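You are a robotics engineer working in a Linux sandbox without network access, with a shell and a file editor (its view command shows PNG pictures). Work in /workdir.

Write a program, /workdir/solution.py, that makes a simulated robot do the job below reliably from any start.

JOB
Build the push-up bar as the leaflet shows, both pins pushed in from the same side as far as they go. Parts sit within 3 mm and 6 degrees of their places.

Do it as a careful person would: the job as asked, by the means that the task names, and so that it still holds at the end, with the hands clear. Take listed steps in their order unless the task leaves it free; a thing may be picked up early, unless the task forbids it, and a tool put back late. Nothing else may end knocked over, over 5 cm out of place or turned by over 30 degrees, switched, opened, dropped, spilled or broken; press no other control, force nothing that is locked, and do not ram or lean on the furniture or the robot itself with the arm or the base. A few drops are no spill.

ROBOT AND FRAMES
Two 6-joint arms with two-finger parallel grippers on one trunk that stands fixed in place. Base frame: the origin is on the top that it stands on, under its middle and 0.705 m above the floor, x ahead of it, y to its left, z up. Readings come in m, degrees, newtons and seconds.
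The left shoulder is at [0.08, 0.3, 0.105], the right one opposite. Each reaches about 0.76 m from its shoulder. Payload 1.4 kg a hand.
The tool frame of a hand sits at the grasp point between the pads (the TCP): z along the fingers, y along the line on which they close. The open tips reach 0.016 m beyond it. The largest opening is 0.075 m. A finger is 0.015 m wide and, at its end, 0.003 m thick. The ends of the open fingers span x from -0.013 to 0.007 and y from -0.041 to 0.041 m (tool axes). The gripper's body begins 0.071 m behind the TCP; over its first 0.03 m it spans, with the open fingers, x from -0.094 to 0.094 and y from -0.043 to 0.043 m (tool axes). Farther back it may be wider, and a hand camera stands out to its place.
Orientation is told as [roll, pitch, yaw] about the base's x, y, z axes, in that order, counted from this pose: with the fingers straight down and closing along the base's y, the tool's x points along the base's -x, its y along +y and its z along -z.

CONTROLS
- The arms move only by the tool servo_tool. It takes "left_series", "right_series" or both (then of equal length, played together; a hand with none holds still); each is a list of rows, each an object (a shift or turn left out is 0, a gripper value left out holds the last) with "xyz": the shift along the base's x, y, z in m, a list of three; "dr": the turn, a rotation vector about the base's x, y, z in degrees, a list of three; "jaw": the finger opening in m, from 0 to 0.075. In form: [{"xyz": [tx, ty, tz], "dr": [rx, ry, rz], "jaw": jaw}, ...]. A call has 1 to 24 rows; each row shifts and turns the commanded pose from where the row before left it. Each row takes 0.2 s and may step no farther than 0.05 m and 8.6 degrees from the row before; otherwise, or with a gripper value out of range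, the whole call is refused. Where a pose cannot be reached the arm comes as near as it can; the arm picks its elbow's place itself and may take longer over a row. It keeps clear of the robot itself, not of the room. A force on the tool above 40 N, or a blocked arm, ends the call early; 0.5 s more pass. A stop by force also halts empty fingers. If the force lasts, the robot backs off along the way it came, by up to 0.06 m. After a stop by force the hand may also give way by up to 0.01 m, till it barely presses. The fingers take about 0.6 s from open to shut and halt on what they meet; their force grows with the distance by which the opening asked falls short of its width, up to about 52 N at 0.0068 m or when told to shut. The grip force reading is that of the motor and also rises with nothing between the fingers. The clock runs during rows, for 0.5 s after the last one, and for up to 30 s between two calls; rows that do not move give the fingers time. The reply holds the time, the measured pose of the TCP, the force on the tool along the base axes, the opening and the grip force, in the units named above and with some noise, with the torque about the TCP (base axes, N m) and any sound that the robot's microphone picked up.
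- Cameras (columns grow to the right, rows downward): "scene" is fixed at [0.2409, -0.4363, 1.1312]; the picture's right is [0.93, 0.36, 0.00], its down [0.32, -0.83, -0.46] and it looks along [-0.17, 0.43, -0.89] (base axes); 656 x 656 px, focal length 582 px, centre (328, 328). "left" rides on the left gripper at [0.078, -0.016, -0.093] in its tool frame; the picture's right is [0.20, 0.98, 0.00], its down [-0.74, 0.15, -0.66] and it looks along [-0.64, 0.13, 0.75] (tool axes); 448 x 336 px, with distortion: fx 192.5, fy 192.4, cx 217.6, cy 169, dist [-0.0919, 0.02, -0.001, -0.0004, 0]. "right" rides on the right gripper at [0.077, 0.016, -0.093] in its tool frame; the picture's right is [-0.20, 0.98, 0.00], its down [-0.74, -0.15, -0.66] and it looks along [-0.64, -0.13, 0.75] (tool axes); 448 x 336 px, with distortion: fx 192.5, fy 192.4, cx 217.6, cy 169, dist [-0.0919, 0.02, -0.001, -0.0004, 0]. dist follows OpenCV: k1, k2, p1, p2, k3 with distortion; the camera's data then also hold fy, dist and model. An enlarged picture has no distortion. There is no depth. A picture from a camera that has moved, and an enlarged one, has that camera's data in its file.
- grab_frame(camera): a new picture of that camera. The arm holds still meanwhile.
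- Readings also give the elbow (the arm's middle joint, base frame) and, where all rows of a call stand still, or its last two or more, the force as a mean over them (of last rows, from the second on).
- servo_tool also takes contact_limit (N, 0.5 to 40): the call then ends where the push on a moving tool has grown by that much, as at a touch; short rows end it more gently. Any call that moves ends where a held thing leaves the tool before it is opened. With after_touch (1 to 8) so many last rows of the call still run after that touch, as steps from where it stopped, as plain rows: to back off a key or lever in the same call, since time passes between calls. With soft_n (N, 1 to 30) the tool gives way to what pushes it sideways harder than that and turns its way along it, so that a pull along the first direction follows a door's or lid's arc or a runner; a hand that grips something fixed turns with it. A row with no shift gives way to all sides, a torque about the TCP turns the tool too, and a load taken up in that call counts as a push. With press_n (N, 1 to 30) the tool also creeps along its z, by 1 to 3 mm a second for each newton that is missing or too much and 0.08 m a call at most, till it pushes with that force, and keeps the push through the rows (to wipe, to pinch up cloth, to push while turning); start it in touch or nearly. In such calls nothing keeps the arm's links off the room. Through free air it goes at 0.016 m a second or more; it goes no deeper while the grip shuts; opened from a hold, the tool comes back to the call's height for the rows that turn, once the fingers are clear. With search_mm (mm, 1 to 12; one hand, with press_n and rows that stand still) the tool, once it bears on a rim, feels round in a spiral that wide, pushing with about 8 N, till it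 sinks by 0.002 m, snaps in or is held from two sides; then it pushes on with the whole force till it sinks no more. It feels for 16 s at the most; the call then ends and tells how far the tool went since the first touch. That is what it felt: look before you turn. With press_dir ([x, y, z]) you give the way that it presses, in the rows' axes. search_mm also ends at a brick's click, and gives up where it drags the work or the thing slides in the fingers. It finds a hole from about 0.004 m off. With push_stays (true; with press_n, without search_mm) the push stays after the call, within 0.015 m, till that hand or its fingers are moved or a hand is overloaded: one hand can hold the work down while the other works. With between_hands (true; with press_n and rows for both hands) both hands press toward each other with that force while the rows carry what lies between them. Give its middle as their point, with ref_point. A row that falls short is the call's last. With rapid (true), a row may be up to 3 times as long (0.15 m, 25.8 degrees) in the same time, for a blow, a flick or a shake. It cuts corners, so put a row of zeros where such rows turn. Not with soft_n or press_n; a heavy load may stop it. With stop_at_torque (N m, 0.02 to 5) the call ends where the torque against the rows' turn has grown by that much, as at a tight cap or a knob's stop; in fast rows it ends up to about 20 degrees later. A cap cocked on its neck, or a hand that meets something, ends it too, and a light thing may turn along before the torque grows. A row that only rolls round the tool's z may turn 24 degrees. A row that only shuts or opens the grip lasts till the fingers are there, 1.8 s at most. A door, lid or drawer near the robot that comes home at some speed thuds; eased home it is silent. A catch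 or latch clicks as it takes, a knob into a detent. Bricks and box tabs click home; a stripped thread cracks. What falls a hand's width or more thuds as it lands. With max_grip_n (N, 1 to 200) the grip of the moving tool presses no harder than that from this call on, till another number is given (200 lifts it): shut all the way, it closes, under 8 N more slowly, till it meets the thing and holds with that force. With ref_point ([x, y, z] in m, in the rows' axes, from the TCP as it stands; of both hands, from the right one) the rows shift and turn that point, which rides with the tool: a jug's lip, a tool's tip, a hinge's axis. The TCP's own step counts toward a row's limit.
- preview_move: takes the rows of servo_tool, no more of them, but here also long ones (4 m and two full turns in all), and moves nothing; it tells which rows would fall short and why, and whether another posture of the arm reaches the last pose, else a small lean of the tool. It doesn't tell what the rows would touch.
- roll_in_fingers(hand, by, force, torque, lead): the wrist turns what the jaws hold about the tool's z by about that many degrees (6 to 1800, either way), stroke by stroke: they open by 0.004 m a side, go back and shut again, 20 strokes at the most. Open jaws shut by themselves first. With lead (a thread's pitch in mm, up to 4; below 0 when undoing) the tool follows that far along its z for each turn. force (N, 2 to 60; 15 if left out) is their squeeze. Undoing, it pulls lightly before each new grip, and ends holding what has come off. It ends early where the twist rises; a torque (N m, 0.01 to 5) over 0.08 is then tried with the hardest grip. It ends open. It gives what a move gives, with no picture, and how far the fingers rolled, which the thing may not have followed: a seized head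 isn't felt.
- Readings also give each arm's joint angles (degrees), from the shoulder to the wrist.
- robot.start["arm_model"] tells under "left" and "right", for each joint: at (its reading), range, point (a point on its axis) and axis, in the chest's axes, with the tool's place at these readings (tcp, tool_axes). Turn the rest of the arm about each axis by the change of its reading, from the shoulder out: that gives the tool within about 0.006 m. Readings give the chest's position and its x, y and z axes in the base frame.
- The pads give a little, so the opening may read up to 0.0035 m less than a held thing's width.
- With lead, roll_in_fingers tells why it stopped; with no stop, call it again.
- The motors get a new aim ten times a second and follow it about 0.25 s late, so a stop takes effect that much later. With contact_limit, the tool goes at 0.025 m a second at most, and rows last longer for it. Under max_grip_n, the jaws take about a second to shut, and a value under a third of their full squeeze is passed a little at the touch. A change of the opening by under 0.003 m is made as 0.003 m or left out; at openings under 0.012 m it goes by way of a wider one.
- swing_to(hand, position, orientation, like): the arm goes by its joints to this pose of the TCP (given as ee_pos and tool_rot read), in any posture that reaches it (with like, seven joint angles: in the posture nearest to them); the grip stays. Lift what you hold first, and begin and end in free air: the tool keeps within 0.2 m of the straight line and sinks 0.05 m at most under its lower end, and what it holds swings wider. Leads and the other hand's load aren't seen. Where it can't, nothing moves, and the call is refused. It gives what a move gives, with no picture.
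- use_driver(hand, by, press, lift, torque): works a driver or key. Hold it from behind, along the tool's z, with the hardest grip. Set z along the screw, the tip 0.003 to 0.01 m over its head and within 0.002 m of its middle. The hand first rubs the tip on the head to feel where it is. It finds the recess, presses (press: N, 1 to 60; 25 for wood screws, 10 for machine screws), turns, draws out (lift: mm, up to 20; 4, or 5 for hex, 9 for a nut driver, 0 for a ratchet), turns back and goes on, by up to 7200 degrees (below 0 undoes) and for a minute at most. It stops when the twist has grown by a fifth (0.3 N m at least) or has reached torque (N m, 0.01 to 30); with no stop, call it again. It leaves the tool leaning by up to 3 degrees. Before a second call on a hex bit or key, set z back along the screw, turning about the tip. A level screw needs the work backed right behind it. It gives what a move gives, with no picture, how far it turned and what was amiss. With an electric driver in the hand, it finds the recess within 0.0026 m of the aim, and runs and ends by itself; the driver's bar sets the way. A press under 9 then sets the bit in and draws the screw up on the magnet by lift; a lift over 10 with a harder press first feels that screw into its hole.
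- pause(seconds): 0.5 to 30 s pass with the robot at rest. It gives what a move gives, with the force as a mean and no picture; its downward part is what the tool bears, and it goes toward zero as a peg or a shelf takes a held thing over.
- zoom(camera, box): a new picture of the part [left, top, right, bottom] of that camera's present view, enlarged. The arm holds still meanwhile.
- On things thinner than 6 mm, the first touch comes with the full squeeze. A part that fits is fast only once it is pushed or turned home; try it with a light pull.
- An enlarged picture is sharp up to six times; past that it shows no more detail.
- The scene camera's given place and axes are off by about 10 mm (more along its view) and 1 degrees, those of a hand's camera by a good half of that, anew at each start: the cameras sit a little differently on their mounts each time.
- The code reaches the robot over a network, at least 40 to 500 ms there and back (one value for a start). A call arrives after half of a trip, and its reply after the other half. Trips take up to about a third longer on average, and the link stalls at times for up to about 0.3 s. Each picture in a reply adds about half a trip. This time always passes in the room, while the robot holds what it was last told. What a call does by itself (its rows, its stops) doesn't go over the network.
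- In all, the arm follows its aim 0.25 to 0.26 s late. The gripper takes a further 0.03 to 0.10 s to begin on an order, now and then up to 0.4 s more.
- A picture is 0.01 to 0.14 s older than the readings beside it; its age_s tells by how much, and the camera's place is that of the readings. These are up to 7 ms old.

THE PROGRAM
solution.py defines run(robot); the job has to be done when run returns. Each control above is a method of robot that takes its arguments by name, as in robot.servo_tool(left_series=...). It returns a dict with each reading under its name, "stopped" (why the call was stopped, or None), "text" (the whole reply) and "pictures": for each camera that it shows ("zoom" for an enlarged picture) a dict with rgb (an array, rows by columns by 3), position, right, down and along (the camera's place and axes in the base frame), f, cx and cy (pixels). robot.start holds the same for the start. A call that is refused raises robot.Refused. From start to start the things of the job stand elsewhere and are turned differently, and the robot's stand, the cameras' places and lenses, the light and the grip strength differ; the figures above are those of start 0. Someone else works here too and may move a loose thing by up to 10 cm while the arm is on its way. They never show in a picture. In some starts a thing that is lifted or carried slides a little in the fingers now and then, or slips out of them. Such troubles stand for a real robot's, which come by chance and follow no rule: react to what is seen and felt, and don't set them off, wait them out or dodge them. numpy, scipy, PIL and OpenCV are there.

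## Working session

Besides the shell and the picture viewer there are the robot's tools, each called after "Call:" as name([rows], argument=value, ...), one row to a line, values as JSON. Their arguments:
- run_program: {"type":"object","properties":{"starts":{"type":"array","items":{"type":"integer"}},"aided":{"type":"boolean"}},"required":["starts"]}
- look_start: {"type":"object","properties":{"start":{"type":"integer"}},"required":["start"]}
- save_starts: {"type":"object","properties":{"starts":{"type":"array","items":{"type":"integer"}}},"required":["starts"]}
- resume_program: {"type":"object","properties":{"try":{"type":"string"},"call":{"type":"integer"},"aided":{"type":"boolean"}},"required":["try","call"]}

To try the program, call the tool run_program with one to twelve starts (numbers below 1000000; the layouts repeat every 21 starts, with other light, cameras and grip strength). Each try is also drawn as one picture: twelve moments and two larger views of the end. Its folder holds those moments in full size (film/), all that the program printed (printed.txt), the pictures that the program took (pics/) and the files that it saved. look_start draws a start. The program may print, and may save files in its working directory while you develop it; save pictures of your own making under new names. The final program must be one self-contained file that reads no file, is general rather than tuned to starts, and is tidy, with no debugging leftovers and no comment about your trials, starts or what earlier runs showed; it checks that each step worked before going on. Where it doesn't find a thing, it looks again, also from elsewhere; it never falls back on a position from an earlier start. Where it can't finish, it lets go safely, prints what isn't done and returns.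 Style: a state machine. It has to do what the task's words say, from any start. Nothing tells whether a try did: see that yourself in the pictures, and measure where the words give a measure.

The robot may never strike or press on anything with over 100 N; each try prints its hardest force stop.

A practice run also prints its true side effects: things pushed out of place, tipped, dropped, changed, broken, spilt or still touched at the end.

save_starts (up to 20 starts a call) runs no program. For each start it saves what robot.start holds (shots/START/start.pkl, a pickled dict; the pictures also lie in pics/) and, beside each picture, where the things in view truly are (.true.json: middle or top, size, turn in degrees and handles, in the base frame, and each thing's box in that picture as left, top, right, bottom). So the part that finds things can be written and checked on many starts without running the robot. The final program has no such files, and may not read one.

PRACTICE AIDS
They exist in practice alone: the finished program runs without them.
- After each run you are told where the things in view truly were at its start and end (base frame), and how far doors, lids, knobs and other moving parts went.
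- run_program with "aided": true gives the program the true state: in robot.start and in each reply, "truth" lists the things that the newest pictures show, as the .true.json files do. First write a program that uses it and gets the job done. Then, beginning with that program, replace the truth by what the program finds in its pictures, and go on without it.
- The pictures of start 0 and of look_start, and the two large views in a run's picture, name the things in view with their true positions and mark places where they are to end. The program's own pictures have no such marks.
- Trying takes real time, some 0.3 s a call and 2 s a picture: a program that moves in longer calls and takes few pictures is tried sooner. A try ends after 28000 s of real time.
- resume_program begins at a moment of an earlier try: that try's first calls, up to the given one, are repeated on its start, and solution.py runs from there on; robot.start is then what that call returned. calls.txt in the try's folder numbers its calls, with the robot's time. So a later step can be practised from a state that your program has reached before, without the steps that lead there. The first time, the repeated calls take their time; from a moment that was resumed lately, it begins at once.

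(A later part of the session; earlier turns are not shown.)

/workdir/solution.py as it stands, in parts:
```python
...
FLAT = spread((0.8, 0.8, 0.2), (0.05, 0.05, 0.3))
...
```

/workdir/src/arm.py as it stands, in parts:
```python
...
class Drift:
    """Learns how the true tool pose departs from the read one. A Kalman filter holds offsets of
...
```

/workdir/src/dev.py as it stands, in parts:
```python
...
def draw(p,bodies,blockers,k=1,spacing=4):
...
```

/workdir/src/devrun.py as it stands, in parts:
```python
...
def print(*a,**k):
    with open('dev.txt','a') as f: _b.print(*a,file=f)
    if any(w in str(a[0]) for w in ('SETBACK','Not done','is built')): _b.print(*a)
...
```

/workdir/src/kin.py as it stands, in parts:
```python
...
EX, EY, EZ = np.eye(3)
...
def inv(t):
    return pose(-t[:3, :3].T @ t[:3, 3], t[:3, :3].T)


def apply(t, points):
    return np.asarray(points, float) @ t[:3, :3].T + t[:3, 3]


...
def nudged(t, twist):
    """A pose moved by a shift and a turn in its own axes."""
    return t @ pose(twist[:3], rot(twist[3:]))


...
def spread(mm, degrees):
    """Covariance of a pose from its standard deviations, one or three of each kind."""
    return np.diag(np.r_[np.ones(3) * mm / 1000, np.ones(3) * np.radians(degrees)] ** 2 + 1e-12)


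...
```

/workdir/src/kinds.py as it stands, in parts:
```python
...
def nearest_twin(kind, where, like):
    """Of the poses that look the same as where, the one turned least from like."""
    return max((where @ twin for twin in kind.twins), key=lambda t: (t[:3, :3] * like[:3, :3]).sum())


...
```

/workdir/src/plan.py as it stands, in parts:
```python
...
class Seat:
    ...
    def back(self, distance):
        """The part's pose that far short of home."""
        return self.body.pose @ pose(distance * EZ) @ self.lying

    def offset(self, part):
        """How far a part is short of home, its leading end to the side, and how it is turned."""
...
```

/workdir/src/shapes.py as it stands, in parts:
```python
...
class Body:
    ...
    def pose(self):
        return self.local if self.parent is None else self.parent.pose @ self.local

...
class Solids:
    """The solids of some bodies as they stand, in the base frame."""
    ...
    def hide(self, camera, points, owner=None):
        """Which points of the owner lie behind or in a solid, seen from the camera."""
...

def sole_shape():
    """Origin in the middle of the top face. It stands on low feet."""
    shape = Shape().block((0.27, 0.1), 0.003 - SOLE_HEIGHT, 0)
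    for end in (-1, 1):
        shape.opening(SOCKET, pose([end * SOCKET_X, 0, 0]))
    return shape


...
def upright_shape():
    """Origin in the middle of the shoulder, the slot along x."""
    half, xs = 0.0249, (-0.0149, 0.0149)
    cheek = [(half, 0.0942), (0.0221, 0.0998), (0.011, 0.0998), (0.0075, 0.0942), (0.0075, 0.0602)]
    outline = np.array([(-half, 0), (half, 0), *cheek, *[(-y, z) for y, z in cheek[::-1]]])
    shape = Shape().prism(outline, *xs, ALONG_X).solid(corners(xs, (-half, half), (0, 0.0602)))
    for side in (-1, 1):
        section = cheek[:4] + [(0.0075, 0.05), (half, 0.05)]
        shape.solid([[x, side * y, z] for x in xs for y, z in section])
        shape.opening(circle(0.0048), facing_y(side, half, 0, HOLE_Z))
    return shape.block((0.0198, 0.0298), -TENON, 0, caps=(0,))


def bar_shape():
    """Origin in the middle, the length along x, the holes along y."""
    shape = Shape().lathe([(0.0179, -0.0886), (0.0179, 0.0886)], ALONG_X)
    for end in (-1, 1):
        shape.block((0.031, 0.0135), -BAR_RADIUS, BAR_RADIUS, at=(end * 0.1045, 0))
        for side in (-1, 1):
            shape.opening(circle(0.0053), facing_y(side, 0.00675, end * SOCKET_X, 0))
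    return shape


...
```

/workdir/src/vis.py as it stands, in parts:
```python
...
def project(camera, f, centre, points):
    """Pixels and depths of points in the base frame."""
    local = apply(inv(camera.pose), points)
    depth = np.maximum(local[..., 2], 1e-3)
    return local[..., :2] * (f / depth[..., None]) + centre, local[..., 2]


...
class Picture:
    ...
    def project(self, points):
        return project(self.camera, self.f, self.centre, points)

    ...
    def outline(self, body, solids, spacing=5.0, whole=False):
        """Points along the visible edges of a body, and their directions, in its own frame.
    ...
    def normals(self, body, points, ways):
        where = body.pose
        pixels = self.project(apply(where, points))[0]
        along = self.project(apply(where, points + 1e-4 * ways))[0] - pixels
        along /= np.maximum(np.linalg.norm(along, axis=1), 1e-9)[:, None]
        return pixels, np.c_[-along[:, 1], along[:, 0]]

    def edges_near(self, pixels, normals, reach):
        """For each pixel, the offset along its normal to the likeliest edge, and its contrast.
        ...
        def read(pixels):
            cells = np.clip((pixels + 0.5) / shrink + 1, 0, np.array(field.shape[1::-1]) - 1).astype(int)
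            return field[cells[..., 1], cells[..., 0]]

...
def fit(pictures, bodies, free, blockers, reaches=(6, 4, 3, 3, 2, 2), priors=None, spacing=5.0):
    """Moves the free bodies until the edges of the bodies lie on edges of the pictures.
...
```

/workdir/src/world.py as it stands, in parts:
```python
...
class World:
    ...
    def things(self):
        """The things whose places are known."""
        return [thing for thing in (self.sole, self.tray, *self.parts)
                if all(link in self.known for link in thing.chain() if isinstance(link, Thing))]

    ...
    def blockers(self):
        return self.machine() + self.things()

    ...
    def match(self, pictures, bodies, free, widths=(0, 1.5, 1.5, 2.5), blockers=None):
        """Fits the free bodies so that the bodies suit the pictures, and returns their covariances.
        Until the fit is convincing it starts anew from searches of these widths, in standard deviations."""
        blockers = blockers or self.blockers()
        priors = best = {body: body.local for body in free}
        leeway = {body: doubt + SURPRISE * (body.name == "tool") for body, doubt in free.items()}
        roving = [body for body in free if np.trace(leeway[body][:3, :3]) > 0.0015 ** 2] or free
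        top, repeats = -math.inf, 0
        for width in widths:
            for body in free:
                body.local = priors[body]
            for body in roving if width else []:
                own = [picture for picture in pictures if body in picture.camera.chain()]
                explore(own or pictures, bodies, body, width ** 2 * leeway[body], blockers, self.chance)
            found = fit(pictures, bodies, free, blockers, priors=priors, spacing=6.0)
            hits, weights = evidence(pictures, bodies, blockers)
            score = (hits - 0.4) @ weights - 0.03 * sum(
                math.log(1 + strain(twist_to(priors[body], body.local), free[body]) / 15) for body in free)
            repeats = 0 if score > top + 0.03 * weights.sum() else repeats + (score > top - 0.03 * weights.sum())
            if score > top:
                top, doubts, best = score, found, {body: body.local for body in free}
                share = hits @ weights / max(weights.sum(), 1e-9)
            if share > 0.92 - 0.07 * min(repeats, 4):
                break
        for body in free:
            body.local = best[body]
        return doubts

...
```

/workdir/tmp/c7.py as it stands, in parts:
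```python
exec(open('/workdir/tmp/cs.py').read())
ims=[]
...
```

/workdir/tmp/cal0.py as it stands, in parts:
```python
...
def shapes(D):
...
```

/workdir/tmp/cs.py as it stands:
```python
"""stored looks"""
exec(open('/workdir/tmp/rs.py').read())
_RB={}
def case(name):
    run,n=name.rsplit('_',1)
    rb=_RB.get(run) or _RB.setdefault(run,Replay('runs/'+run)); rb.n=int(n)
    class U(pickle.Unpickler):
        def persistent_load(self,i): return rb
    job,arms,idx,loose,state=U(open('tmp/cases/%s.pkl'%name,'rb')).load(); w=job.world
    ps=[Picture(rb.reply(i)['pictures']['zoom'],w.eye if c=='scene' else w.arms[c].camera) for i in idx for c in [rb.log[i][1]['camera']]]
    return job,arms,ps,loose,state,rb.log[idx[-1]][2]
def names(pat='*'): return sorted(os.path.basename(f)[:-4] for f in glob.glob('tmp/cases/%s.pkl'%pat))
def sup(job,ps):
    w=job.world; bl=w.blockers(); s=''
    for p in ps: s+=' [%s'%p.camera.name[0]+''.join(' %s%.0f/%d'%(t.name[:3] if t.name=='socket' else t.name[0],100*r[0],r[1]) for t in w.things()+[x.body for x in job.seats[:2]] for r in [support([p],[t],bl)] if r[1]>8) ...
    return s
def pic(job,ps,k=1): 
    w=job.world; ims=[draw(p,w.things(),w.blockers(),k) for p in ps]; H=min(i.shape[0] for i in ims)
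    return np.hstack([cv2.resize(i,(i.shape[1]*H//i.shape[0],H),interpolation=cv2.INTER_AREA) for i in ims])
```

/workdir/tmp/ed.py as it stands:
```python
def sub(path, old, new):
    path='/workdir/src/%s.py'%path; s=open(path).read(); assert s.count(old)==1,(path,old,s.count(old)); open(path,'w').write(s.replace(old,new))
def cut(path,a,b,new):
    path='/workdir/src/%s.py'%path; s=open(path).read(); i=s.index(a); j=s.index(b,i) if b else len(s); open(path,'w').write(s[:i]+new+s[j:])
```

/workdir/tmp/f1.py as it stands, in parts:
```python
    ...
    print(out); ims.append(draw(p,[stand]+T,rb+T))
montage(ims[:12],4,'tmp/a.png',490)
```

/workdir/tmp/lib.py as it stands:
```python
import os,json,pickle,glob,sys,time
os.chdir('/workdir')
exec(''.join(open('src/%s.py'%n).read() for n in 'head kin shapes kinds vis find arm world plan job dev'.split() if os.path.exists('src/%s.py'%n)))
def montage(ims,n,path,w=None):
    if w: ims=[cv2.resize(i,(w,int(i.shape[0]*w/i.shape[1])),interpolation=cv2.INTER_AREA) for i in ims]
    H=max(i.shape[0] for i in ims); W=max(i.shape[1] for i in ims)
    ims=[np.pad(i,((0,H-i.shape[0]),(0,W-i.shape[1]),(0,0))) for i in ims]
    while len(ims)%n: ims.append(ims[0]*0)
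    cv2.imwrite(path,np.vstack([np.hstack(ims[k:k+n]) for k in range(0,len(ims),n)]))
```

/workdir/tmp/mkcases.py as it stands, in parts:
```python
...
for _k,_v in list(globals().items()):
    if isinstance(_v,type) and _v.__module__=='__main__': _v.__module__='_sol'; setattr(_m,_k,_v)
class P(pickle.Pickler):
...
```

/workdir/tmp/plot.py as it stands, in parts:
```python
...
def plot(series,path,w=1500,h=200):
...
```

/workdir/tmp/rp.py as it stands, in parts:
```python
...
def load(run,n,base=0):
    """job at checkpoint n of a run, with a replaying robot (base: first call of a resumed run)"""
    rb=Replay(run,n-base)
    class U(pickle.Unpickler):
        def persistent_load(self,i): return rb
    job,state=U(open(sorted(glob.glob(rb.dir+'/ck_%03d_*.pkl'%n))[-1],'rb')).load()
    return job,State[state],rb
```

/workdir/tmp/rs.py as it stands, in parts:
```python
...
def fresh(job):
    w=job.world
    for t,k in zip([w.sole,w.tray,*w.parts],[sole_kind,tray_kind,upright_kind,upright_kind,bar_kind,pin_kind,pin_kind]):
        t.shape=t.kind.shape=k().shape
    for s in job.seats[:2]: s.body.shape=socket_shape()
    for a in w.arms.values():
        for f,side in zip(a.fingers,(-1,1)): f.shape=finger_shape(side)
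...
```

View /workdir/tmp/g.jpg

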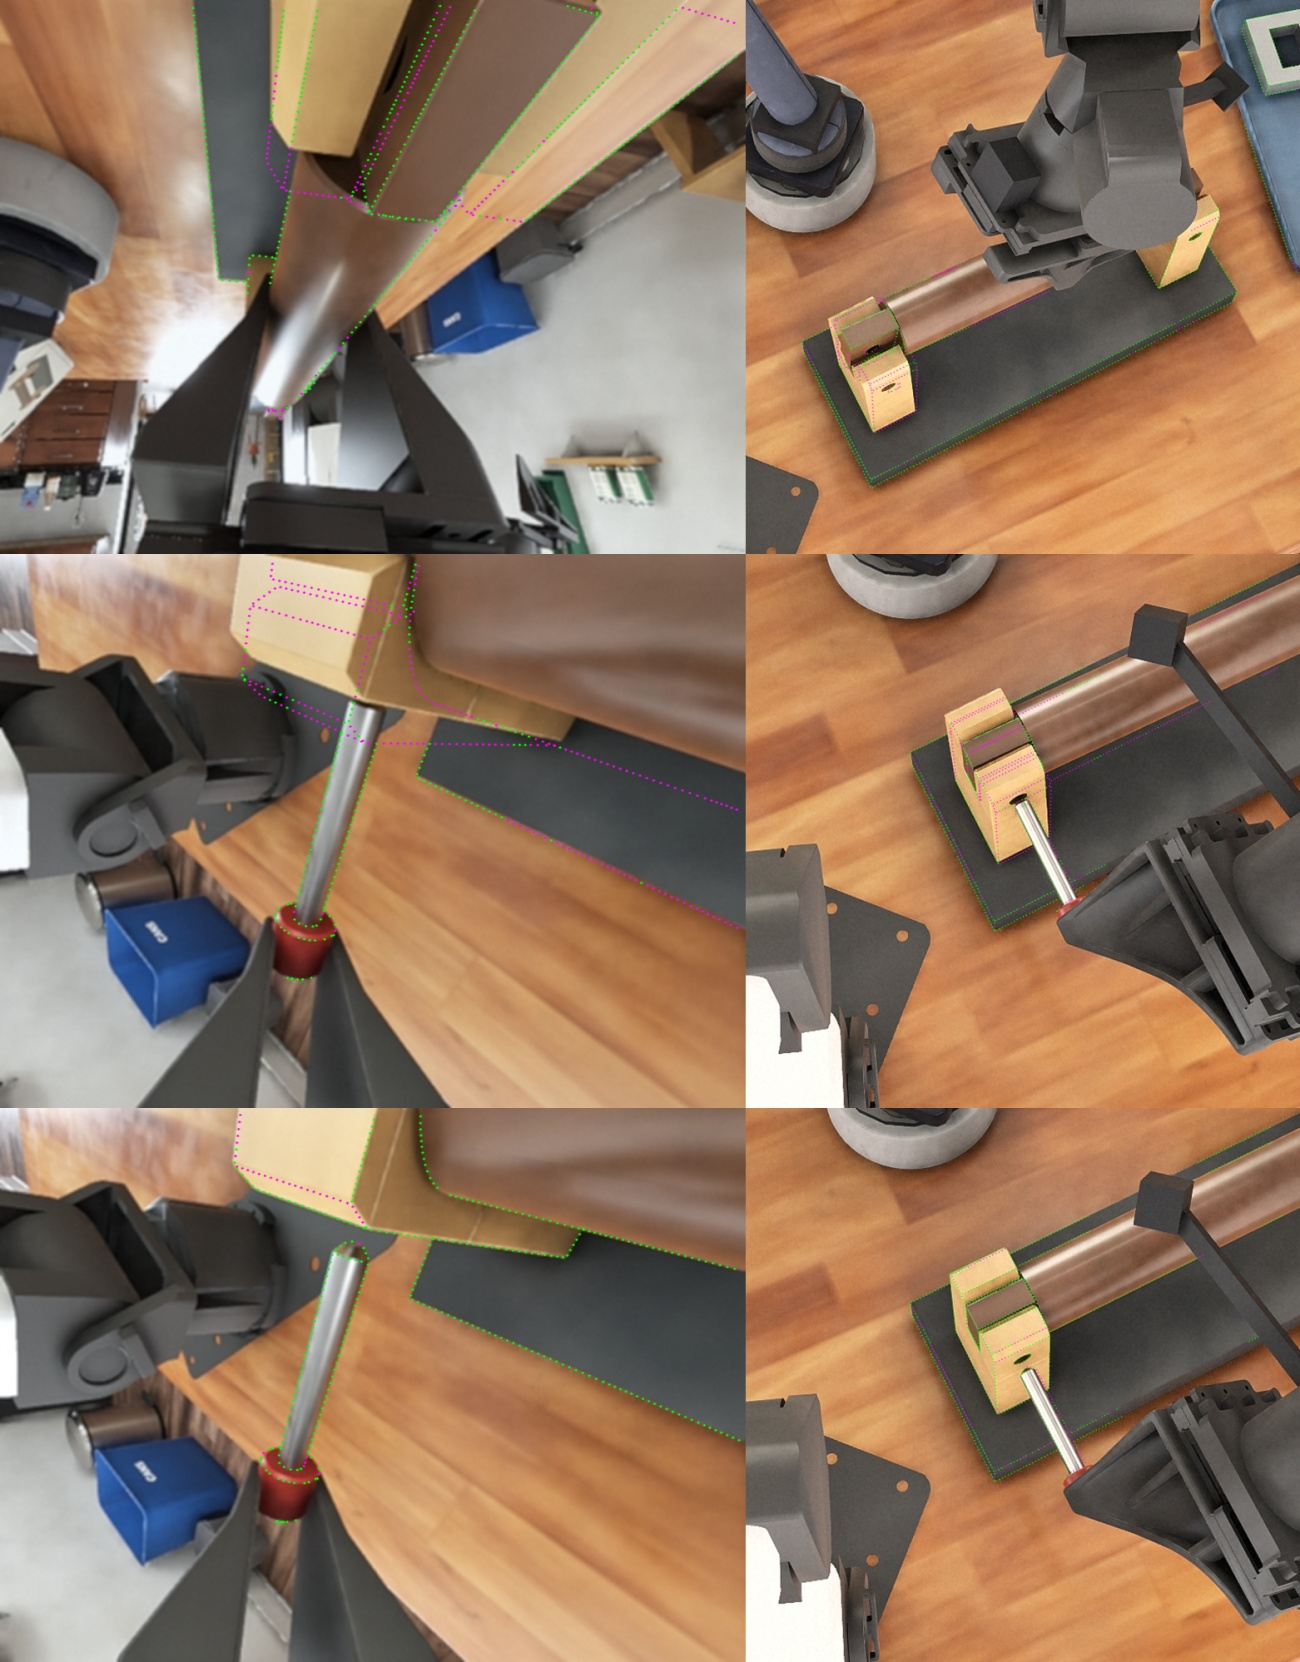

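```bash
cd /workdir; cat > tmp/s1.py <<'E'
exec(open('/workdir/tmp/lib.py').read())
log=pickle.load(open('runs/016_start5/log.pkl','rb'))
for i,(n,kw,r) in enumerate(log):
    if i>=26 and n in('servo_tool','swing_to') :
        rows=kw.get('left_series',[])
        print(i,n,len(rows),'t%.1f'%r['clock'],np.array(r['left_ee_pos'])*1000,np.array(r['left_tool_rot']),'w%.1f f%.1f'%(r['left_grip_width']*1e3,r['left_gripper_force']),r['stopped'],[l for l in r['text'].split('\n') if 'sound' in l or 'heard' in l])
print(log[48][2]['text'])
E
python tmp/s1.py; cat runs/016_start5/printed.txt | tail -20
```

```text
27 servo_tool 6 t41.2 [292.9 136.7  82.7] [ -6.  -24.3  52.3] w70.0 f0.1 None []
28 servo_tool 1 t42.7 [293.1 136.5  82.7] [ -6.1 -24.4  52.3] w49.7 f58.1 None []
29 servo_tool 8 t44.9 [292.4 138.  118.7] [ -5.7 -24.4  52.1] w49.7 f57.9 None []
30 servo_tool 24 t50.3 [120.1 -73.6 159.2] [  -2.1  -27.5 -114.1] w49.7 f58.0 None []
31 servo_tool 7 t52.3 [  71.9 -115.6  131.2] [   3.2  -31.  -146.9] w49.7 f58.1 None []
33 servo_tool 4 t54.5 [  73.9 -115.4  132.8] [   3.5  -31.3 -147.4] w49.7 f58.1 None []
34 servo_tool 24 t60.0 [274.2 344.9 377.6] [ 21.5 -59.1 -18.8] w49.7 f58.4 None []
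35 servo_tool 12 t63.0 [237.1 510.2 255.8] [ -0.1 -34.1  50.2] w49.7 f57.5 None []
43 servo_tool 24 t69.6 [285.5 103.  359. ] [ 32.  -47.3 -98. ] w49.3 f57.1 None []
44 servo_tool 17 t73.6 [  73.5 -116.9  138.9] [   3.   -31.2 -147.5] w49.3 f57.1 None []
46 servo_tool 4 t76.4 [  75.1 -116.4  135.2] [   2.7  -30.1 -147.1] w49.3 f56.5 None []
47 servo_tool 24 t81.9 [294.7 303.2 376.5] [ 25.2 -56.  -36.3] w49.3 f57.4 None []
48 servo_tool 17 t85.1 [233.1 509.3 267. ] [  1.3 -36.4  50.1] w0.0 f44.0 stopped in row 14 (left hand): the held thing left the tool; the commanded pose is now the measured one ['heard: thud']
49 swing_to 0 t85.9 [233.6 508.9 267.3] [  1.1 -36.5  50. ] w0.0 f44.4 None []
50 servo_tool 1 t87.1 [233.6 508.8 267.3] [  1.1 -36.5  50. ] w70.2 f0.0 None []
60 servo_tool 24 t103.0 [328.8 174.3 146.7] [ -5.8 -25.5  51.9] w70.2 f0.1 None []
62 servo_tool 8 t105.6 [337.5 188.6 112.5] [ -6.1 -25.7  52.3] w70.2 f0.1 None []
64 servo_tool 5 t107.4 [343.7 197.7  99.1] [ -6.1 -26.   52.6] w70.2 f0.1 None []
65 servo_tool 1 t108.9 [343.6 197.9  98.6] [ -6.1 -26.   52.6] w49.9 f58.1 None []
66 servo_tool 8 t111.1 [341.8 199.3 133.3] [ -5.3 -25.9  52.3] w49.9 f57.6 None []
67 servo_tool 24 t116.5 [141.6 -83.  144.9] [  -2.4  -25.9 -114.2] w49.9 f57.9 None []
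68 servo_tool 8 t118.6 [  72.6 -122.8  149.2] [   5.3  -31.9 -148.3] w49.9 f57.3 None []
70 servo_tool 4 t121.2 [  73.4 -114.9  148.3] [   3.4  -31.3 -147. ] w49.9 f57.6 None []
clock: 85.1
left_ee_pos: [0.2331, 0.5093, 0.267]
left_tool_rot: [1.3, -36.4, 50.1]
left_wrist_force: [0.7, -0.2, 1.7]
left_ft_torque: [0.05, -0.01, -0.01]
left_grip_width: 0.0
left_gripper_force: 44.0
left_joint angles: [-49.5, -16.1, 0.0, 89.5, 70.2, 91.6, 0.5]
left_elbow: [0.0249, 0.259, 0.359]
right_ee_pos: [0.211, -0.5646, 0.1902]
right_tool_rot: [-0.4, -20.7, -59.8]
right_wrist_force: [1.0, -1.8, 1.0]
right_ft_torque: [0.06, -0.01, 0.06]
right_grip_width: 0.0751
right_gripper_force: 0.0
right_joint angles: [-60.1, -0.8, 0.0, 90.5, 69.6, 90.3, -0.3]
right_elbow: [0.068, -0.3139, 0.369]
left joints allow a turn about the tool's z of: [120.0, -120.0]
chest position: [0.0003, -0.0001, 0.1051]
chest axes: [[1.0, 0.0, 0.0], [0.0, 1.0, 0.0], [0.0, 0.0, 1.0]]
heard: thud
stopped in row 14 (left hand): the held thing left the tool; the commanded pose is now the measured one
  SETBACK #32 Setback not seen as expected: socket
  SETBACK #45 Setback not seen as expected: socket
  SETBACK #48 Setback the left arm was stopped: stopped in row 14 (left hand): the held thing left the tool; the commanded pose is now the measured one
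  SETBACK #69 Setback not seen as expected: socket
  SETBACK #70 Setback no clear way for the left arm
  SETBACK #70 Setback no clear way for the left arm
```

View /workdir/runs/016_start5/film.png

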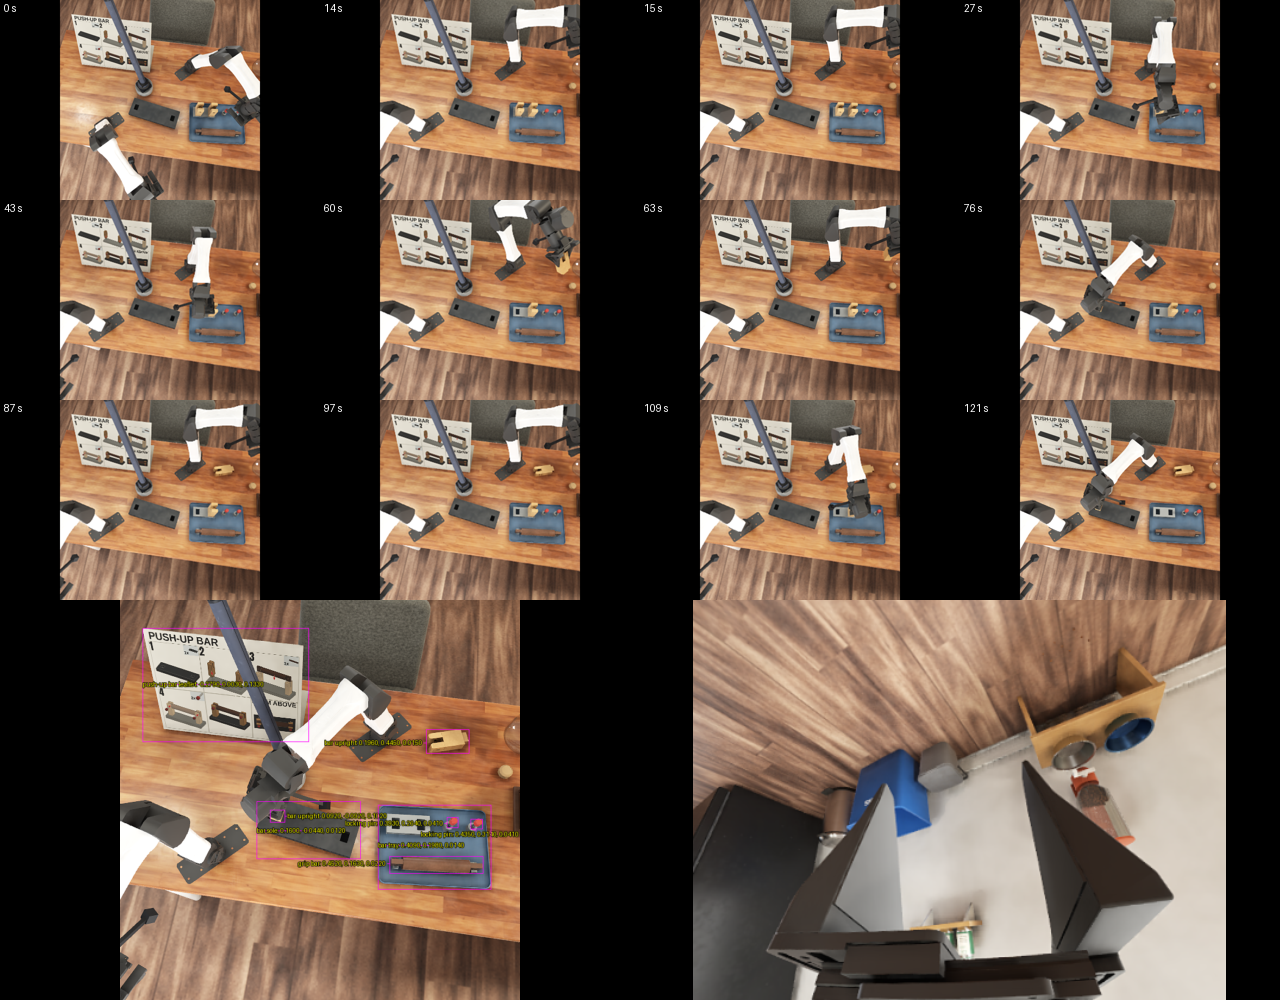

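```bash
cd /workdir; cat > tmp/e.py <<'E'
exec(open('/workdir/tmp/ed.py').read())
sub('world','''        roving = [body for body in free if np.trace(leeway[body][:3, :3]) > 0.0015 ** 2] or free
''','''        roving = [body for body in free if body not in (self.sole, self.tray)] or list(free)
''')
sub('world','''            for body in roving if width else []:
''','''            roving.reverse()
            for body in roving if width else []:
''')
sub('world','''        roving = [body for body in free if body not in (self.sole, self.tray)] or list(free)
''','''        roving = [body for body in free if free[body] is not FLAT]
''')
E
python tmp/e.py; grep -h "PUS upr" tmp/o2 | sed -E 's/ +/ /g' | awk '{print $1,$(NF-1)}' | tr '\n' ';'; ls tmp/cases | grep -c start1
cat > tmp/c8.py <<'E'
exec(open('/workdir/tmp/cs.py').read())
HOME=['016_start0_043','016_start0_066','016_start0_095','016_start3_191','016_start3_112','016_start2_045','016_start2_071']
HOME=[n for n in names() if n in sys.argv[1:]] or HOME
def res(job,p,body):
    """mean outward residual in mm per axis class, silhouettes only"""
    w=job.world; so=Solids(w.blockers()); pts,ways=p.outline(body,so,2); px,n=p.normals(body,pts,ways); off,c=p.edges_near(px,n,3)
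    d=p.project(apply(body.pose,pts))[1]; own=Solids([body])
    step=n@p.camera.pose[:3,:2].T*(d/p.f)[:,None]; W=apply(body.pose,pts); far=lambda P:p.camera.pose[:3,3]+(P-p.camera.pose[:3,3])*3
    a=own.hide(p.camera,far(W+3*step)); b=own.hide(p.camera,far(W-3*step)); s=b*1.-a
    return s,off,c,d
def test(tag):
    out=[]
    for nm in HOME:
        job,arms,ps,loose,state,r=case(nm); w=job.world; a=arms[0]; fresh(job)
        a.drift=Drift(a.hand)
        if 'start3' in nm: a.tool.local=nudged(a.read,np.r_[-20e-3,8e-3,8e-3,np.radians([-6,3,-1])])
        for k in range(2): fit(ps[:1],[w.sole,job.part],{a.tool:spread(10,1.0),a.hold:job.play},w.blockers(),spacing=3)
        out.append(job.target.offset(job.part)[0]*1e3)
    print(tag,np.round(out,1))
if __name__=='__main__':
    test('base')
    for GAMMA in (1.0,1.5): test('gamma %.1f'%GAMMA)
E
python - <<'E'
import re
for f in ('tmp/o2',):
    for l in open('/workdir/'+f):
        if 'PUS' in l and float(l.split()[-2])<3: print(l[:12],l.split()[-2],end='; ')
E
```

```text
039 1.6;041 1.0;069 1.8;071 1.6;073 1.7;096 1.6;098 1.5;047 1.9;074 0.4;73
039 PUS upr  1.6; 041 PUS upr  1.0; 069 PUS upr  1.8; 071 PUS upr  1.6; 073 PUS upr  1.7; 096 PUS upr  1.6; 098 PUS upr  1.5; 137 PUS gri  1.2; 208 PUS pin  0.2; 272 PUS pin  1.2; 047 PUS upr  1.9; 074 PUS upr  0.4; 108 PUS gri  0.4; 178 PUS pin  -0.2; 323 PUS pin  -0.1; 
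```

```bash
cd /workdir; sed -i "s/^HOME=\['016_start0_043.*/HOME=['016_start0_043','016_start0_066','016_start0_095','016_start2_041','016_start2_071','016_start2_096','015_start1_047','015_start1_074','016_start3_191','016_start3_112']/" tmp/c8.py; python tmp/c8.py; cat > tmp/c9.py <<'E'
__name__='x'; exec(open('/workdir/tmp/c8.py').read())
import matplotlib; matplotlib.use('Agg'); import matplotlib.pyplot as plt
fig,ax=plt.subplots(4,3,figsize=(15,11))
for row,nm in enumerate(['016_start0_066','016_start2_071','015_start1_074','016_start3_191']):
    job,arms,ps,loose,state,r=case(nm); w=job.world; a=arms[0]; p=ps[0]
    if 'start3' in nm: a.tool.local=nudged(a.read,np.r_[-20e-3,8e-3,8e-3,np.radians([-6,3,-1])])
    for k in range(2): fit(ps[:1],[w.sole,job.part],{a.tool:spread(10,1.0),a.hold:job.play},w.blockers(),spacing=3)
    ax[row,0].imshow(draw(p,w.things(),w.blockers(),2)[:,:,::-1])
    for col,(b,sel) in enumerate([(w.sole,lambda P,W:np.abs(W[:,0])>.9),(job.part,lambda P,W:(np.abs(W[:,2])>.9)&(np.abs(P[:,1])>.02)&(P[:,2]<.05))]):
        pts,ways=p.outline(b,Solids(w.blockers()),2); m=sel(pts,ways); pts,ways=pts[m],ways[m]; px,n=p.normals(b,pts,ways)
        c=p.project(apply(b.pose,pts*[1,0,1]))[0]; n*=np.sign(((px-c)*n).sum(1))[:,None]
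        st=np.arange(-6,6.01,.25); L=(px[:,None]+st[None,:,None]*n[:,None]).astype(np.float32)
        pr=cv2.remap(p.rgb.astype(np.float32),L,None,cv2.INTER_LINEAR).mean(0)
        for k,cc in enumerate('rgb'): ax[row,col+1].plot(st,pr[:,k],cc)
        ax[row,col+1].grid(); ax[row,col+1].set_title('%s %s f%.0f'%(nm,b.name,p.f))
plt.tight_layout(); plt.savefig('tmp/a.png')
E
python tmp/c9.py
```

```text
base [ 1.1  2.1  2.2  1.1  1.6  1.5  1.  -0.2  2.3  2.2]
gamma 1.0 [1.7 2.4 2.4 1.7 2.2 2.  1.4 0.6 2.5 2.4]
gamma 1.5 [1.4 2.2 2.4 1.4 1.9 1.8 1.3 0.2 2.4 2.3]Traceback (most recent call last):
  File "/workdir/tmp/c9.py", line 2, in <module>
    import matplotlib; matplotlib.use('Agg'); import matplotlib.pyplot as plt
    ^^^^^^^^^^^^^^^^^
ModuleNotFoundError: No module named 'matplotlib'
```

View /workdir/tmp/a.png

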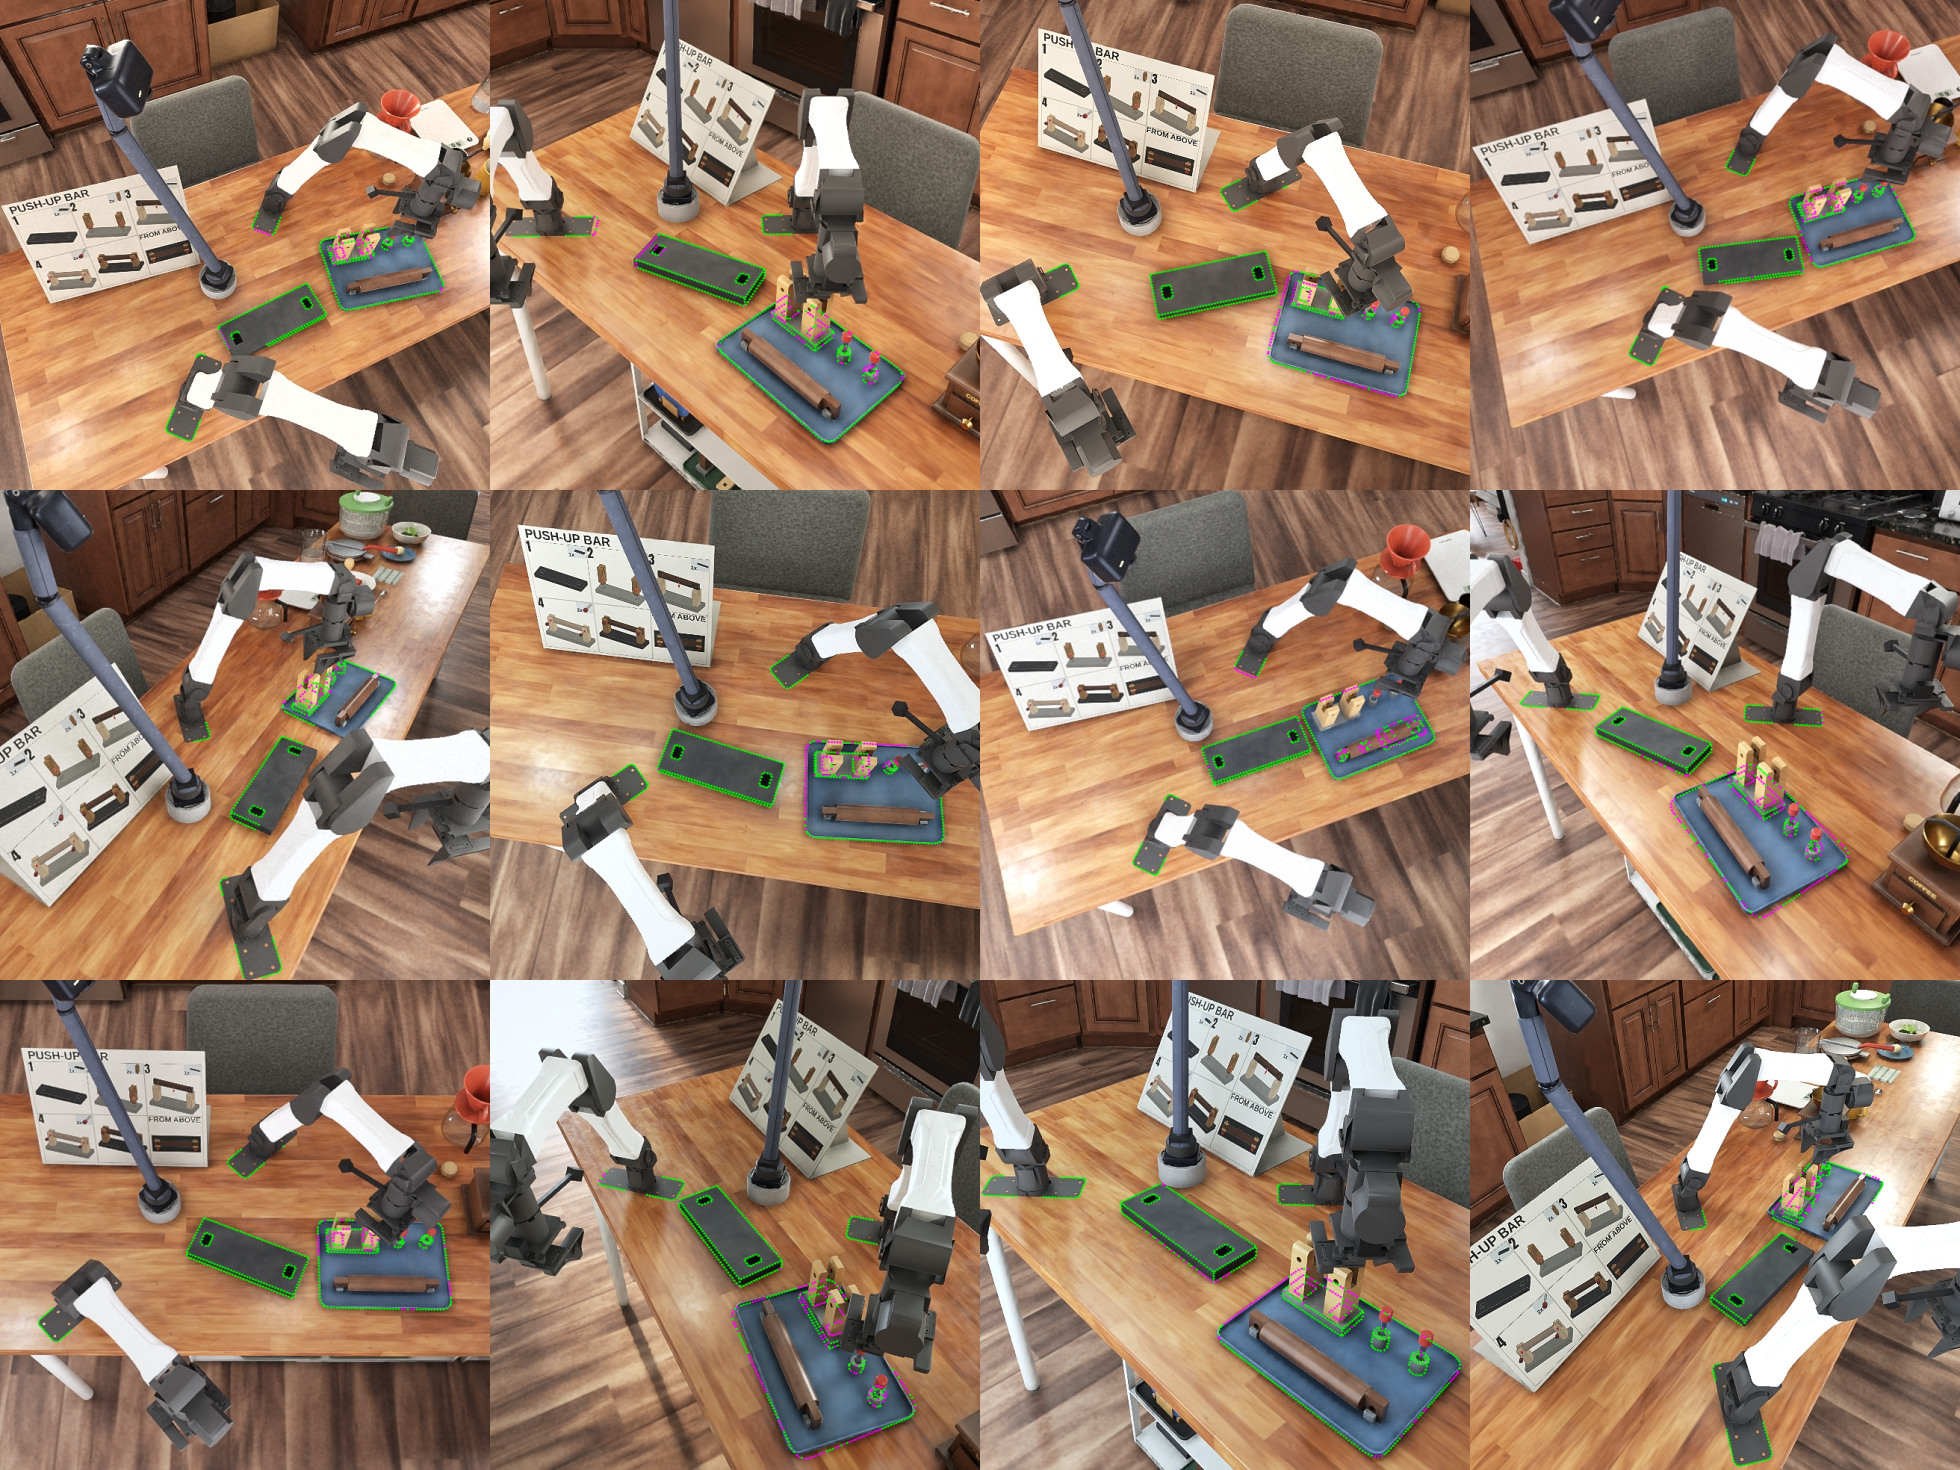

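```bash
cd /workdir; cat > tmp/c9.py <<'E'
__name__='x'; exec(open('/workdir/tmp/c8.py').read())
for row,nm in enumerate(['016_start0_066','016_start2_071','015_start1_074','016_start3_191']):
    job,arms,ps,loose,state,r=case(nm); w=job.world; a=arms[0]; p=ps[0]
    if 'start3' in nm: a.tool.local=nudged(a.read,np.r_[-20e-3,8e-3,8e-3,np.radians([-6,3,-1])])
    for k in range(2): fit(ps[:1],[w.sole,job.part],{a.tool:spread(10,1.0),a.hold:job.play},w.blockers(),spacing=3)
    for col,(b,sel) in enumerate([(w.sole,lambda P,W:np.abs(W[:,0])>.9),(job.part,lambda P,W:(np.abs(W[:,2])>.9)&(np.abs(P[:,1])>.02)&(P[:,2]<.03))]):
        pts,ways=p.outline(b,Solids(w.blockers()),2); m=sel(pts,ways); pts,ways=pts[m],ways[m]; px,n=p.normals(b,pts,ways)
        c=p.project(apply(b.pose,pts*[1,0,1]))[0]; n*=np.sign(((px-c)*n).sum(1))[:,None]
        st=np.arange(-4,4.01,.5); L=(px[:,None]+st[None,:,None]*n[:,None]).astype(np.float32)
        pr=cv2.remap(p.rgb.astype(np.float32),L,None,cv2.INTER_LINEAR).mean(0)
        print(nm,b.name,'f%.0f'%p.f,'px/mm %.2f'%(p.f/p.project(apply(b.pose,pts))[1].mean()/1000))
        for k in (0,2): print('   ',pr[:,k].round().astype(int))
E
python tmp/c9.py
```

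```text
016_start0_066 sole f182 px/mm 1.10
    [ 88  88  88  88  88  91 100 114 132 150 162 169 171 172 172 173 173]
    [ 89  89  88  87  85  85  87  95 105 114 119 120 119 117 116 115 115]
016_start0_066 upright f182 px/mm 1.45
    [141 141 141 143 145 147 147 141 127 107  90  77  70  68  68  67  68]
    [62 62 63 65 69 75 81 84 81 73 67 63 64 66 68 69 70]
016_start2_071 sole f197 px/mm 1.22
    [ 83  83  83  83  84  87  96 110 128 144 155 161 164 166 167 168 170]
    [64 64 63 62 61 60 62 68 77 83 86 85 84 83 82 83 84]
016_start2_071 upright f197 px/mm 1.53
    [182 182 182 183 184 183 177 164 142 116  91  75  67  64  63  63  63]
    [71 71 72 73 76 79 81 77 68 55 45 40 41 44 47 48 49]
015_start1_074 sole f193 px/mm 1.56
    [66 66 66 66 67 69 73 79 86 91 93 94 94 95 95 96 96]
    [62 62 62 61 61 60 61 64 67 69 68 66 65 65 65 65 65]
015_start1_074 upright f193 px/mm 1.65
    [96 96 96 96 96 97 98 99 99 99 96 91 87 86 87 88 89]
    [54 53 53 53 53 53 54 54 55 55 53 49 46 45 46 47 47]
016_start3_191 sole f180 px/mm 1.59
    [170 171 171 172 172 172 176 192 219 242 252 254 254 254 254 254 254]
    [142 142 142 141 138 131 125 127 140 150 150 144 139 136 135 135 136]
016_start3_191 upright f180 px/mm 1.43
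    [254 254 254 254 255 255 253 242 219 182 153 148 149 149 149 150 151]
    [152 153 153 155 159 166 170 160 141 115  99 103 112 116 118 119 120]
```

```bash
cd /workdir; cat > tmp/c10.py <<'E'
__name__='x'; exec(open('/workdir/tmp/c8.py').read())
src=open('src/kinds.py').read()+open('src/shapes.py').read()
def test(tag):
    out=[]
    for nm in HOME:
        job,arms,ps,loose,state,r=case(nm); w=job.world; a=arms[0]; fresh(job)
        a.drift=Drift(a.hand)
        if 'start3' in nm: a.tool.local=nudged(a.read,np.r_[-20e-3,8e-3,8e-3,np.radians([-6,3,-1])])
        for k in range(2): fit(ps[:1],[w.sole,job.part],{a.tool:spread(10,1.0),a.hold:job.play},w.blockers(),spacing=3)
        t=job.target; W=nearest_twin(t.kind,job.part.pose,t.back(0)); e=apply(inv(t.body.pose)@W,-0.008*EZ)+0.008*EZ
        out.append(e*1e3)
    o=np.array(out); print(tag); print(o.T.round(1),o.mean(0).round(2))
S=open('src/shapes.py').read(); i=S.index('def sole_shape'); j=S.index('def bar_shape'); S=S[i:j]
for tag,subs in [('base',[]),('upr',[('0.0249, (-0.0149, 0.0149)','0.025, (-0.015, 0.015)')]),('sole',[('(0.27, 0.1)','(0.2696, 0.0996)')]),('both',[('0.0249, (-0.0149, 0.0149)','0.025, (-0.015, 0.015)'),('(0.27, 0.1)','(0.2696, 0.0996)')])]:
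    s=S
    for a,b in subs: assert a in s; s=s.replace(a,b)
    exec(s); test(tag)
E
python tmp/c10.py
```

```text
base
[[ 0.1 -0.5 -0.6  0.1 -0.1 -0.3  0.3  0.3  0.3  0.1]
 [ 0.4  0.1  0.8 -0.1  0.4  0.4 -0.1  0.2 -0.4 -0.3]
 [ 1.   1.8  1.9  1.1  1.6  1.4  1.  -0.3  2.2  2.1]] [-0.04  0.13  1.37]
upr
[[-0.  -0.7 -0.9 -0.2 -0.4 -0.5  0.1  0.3  0.  -0.1]
 [ 0.4  0.   0.7 -0.2  0.3  0.3 -0.1 -0.5 -0.4 -0.3]
 [ 0.9  1.6  1.7  1.   1.3  1.1  0.9 -0.4  1.9  1.8]] [-0.24  0.02  1.18]
sole
[[ 0.2 -0.9 -1.  -0.  -0.6 -0.5  0.3  0.2 -0.  -0.4]
 [ 0.4  0.   0.6 -0.1  0.3  0.3 -0.1 -0.2 -0.5 -0.4]
 [ 0.5  1.3  1.6  0.6  1.2  0.8  0.5 -0.6  1.8  1.6]] [-0.27  0.05  0.93]
both
[[-0.3 -0.9 -0.7 -0.3 -0.8 -0.8 -0.2  0.2 -0.3 -0.6]
 [ 0.3 -0.   0.7 -0.2  0.3  0.3 -0.2 -0.8 -0.5 -0.4]
 [ 0.5  1.   1.1  0.5  0.8  0.5  0.4 -0.7  1.5  1.4]] [-0.46 -0.06  0.7 ]
```

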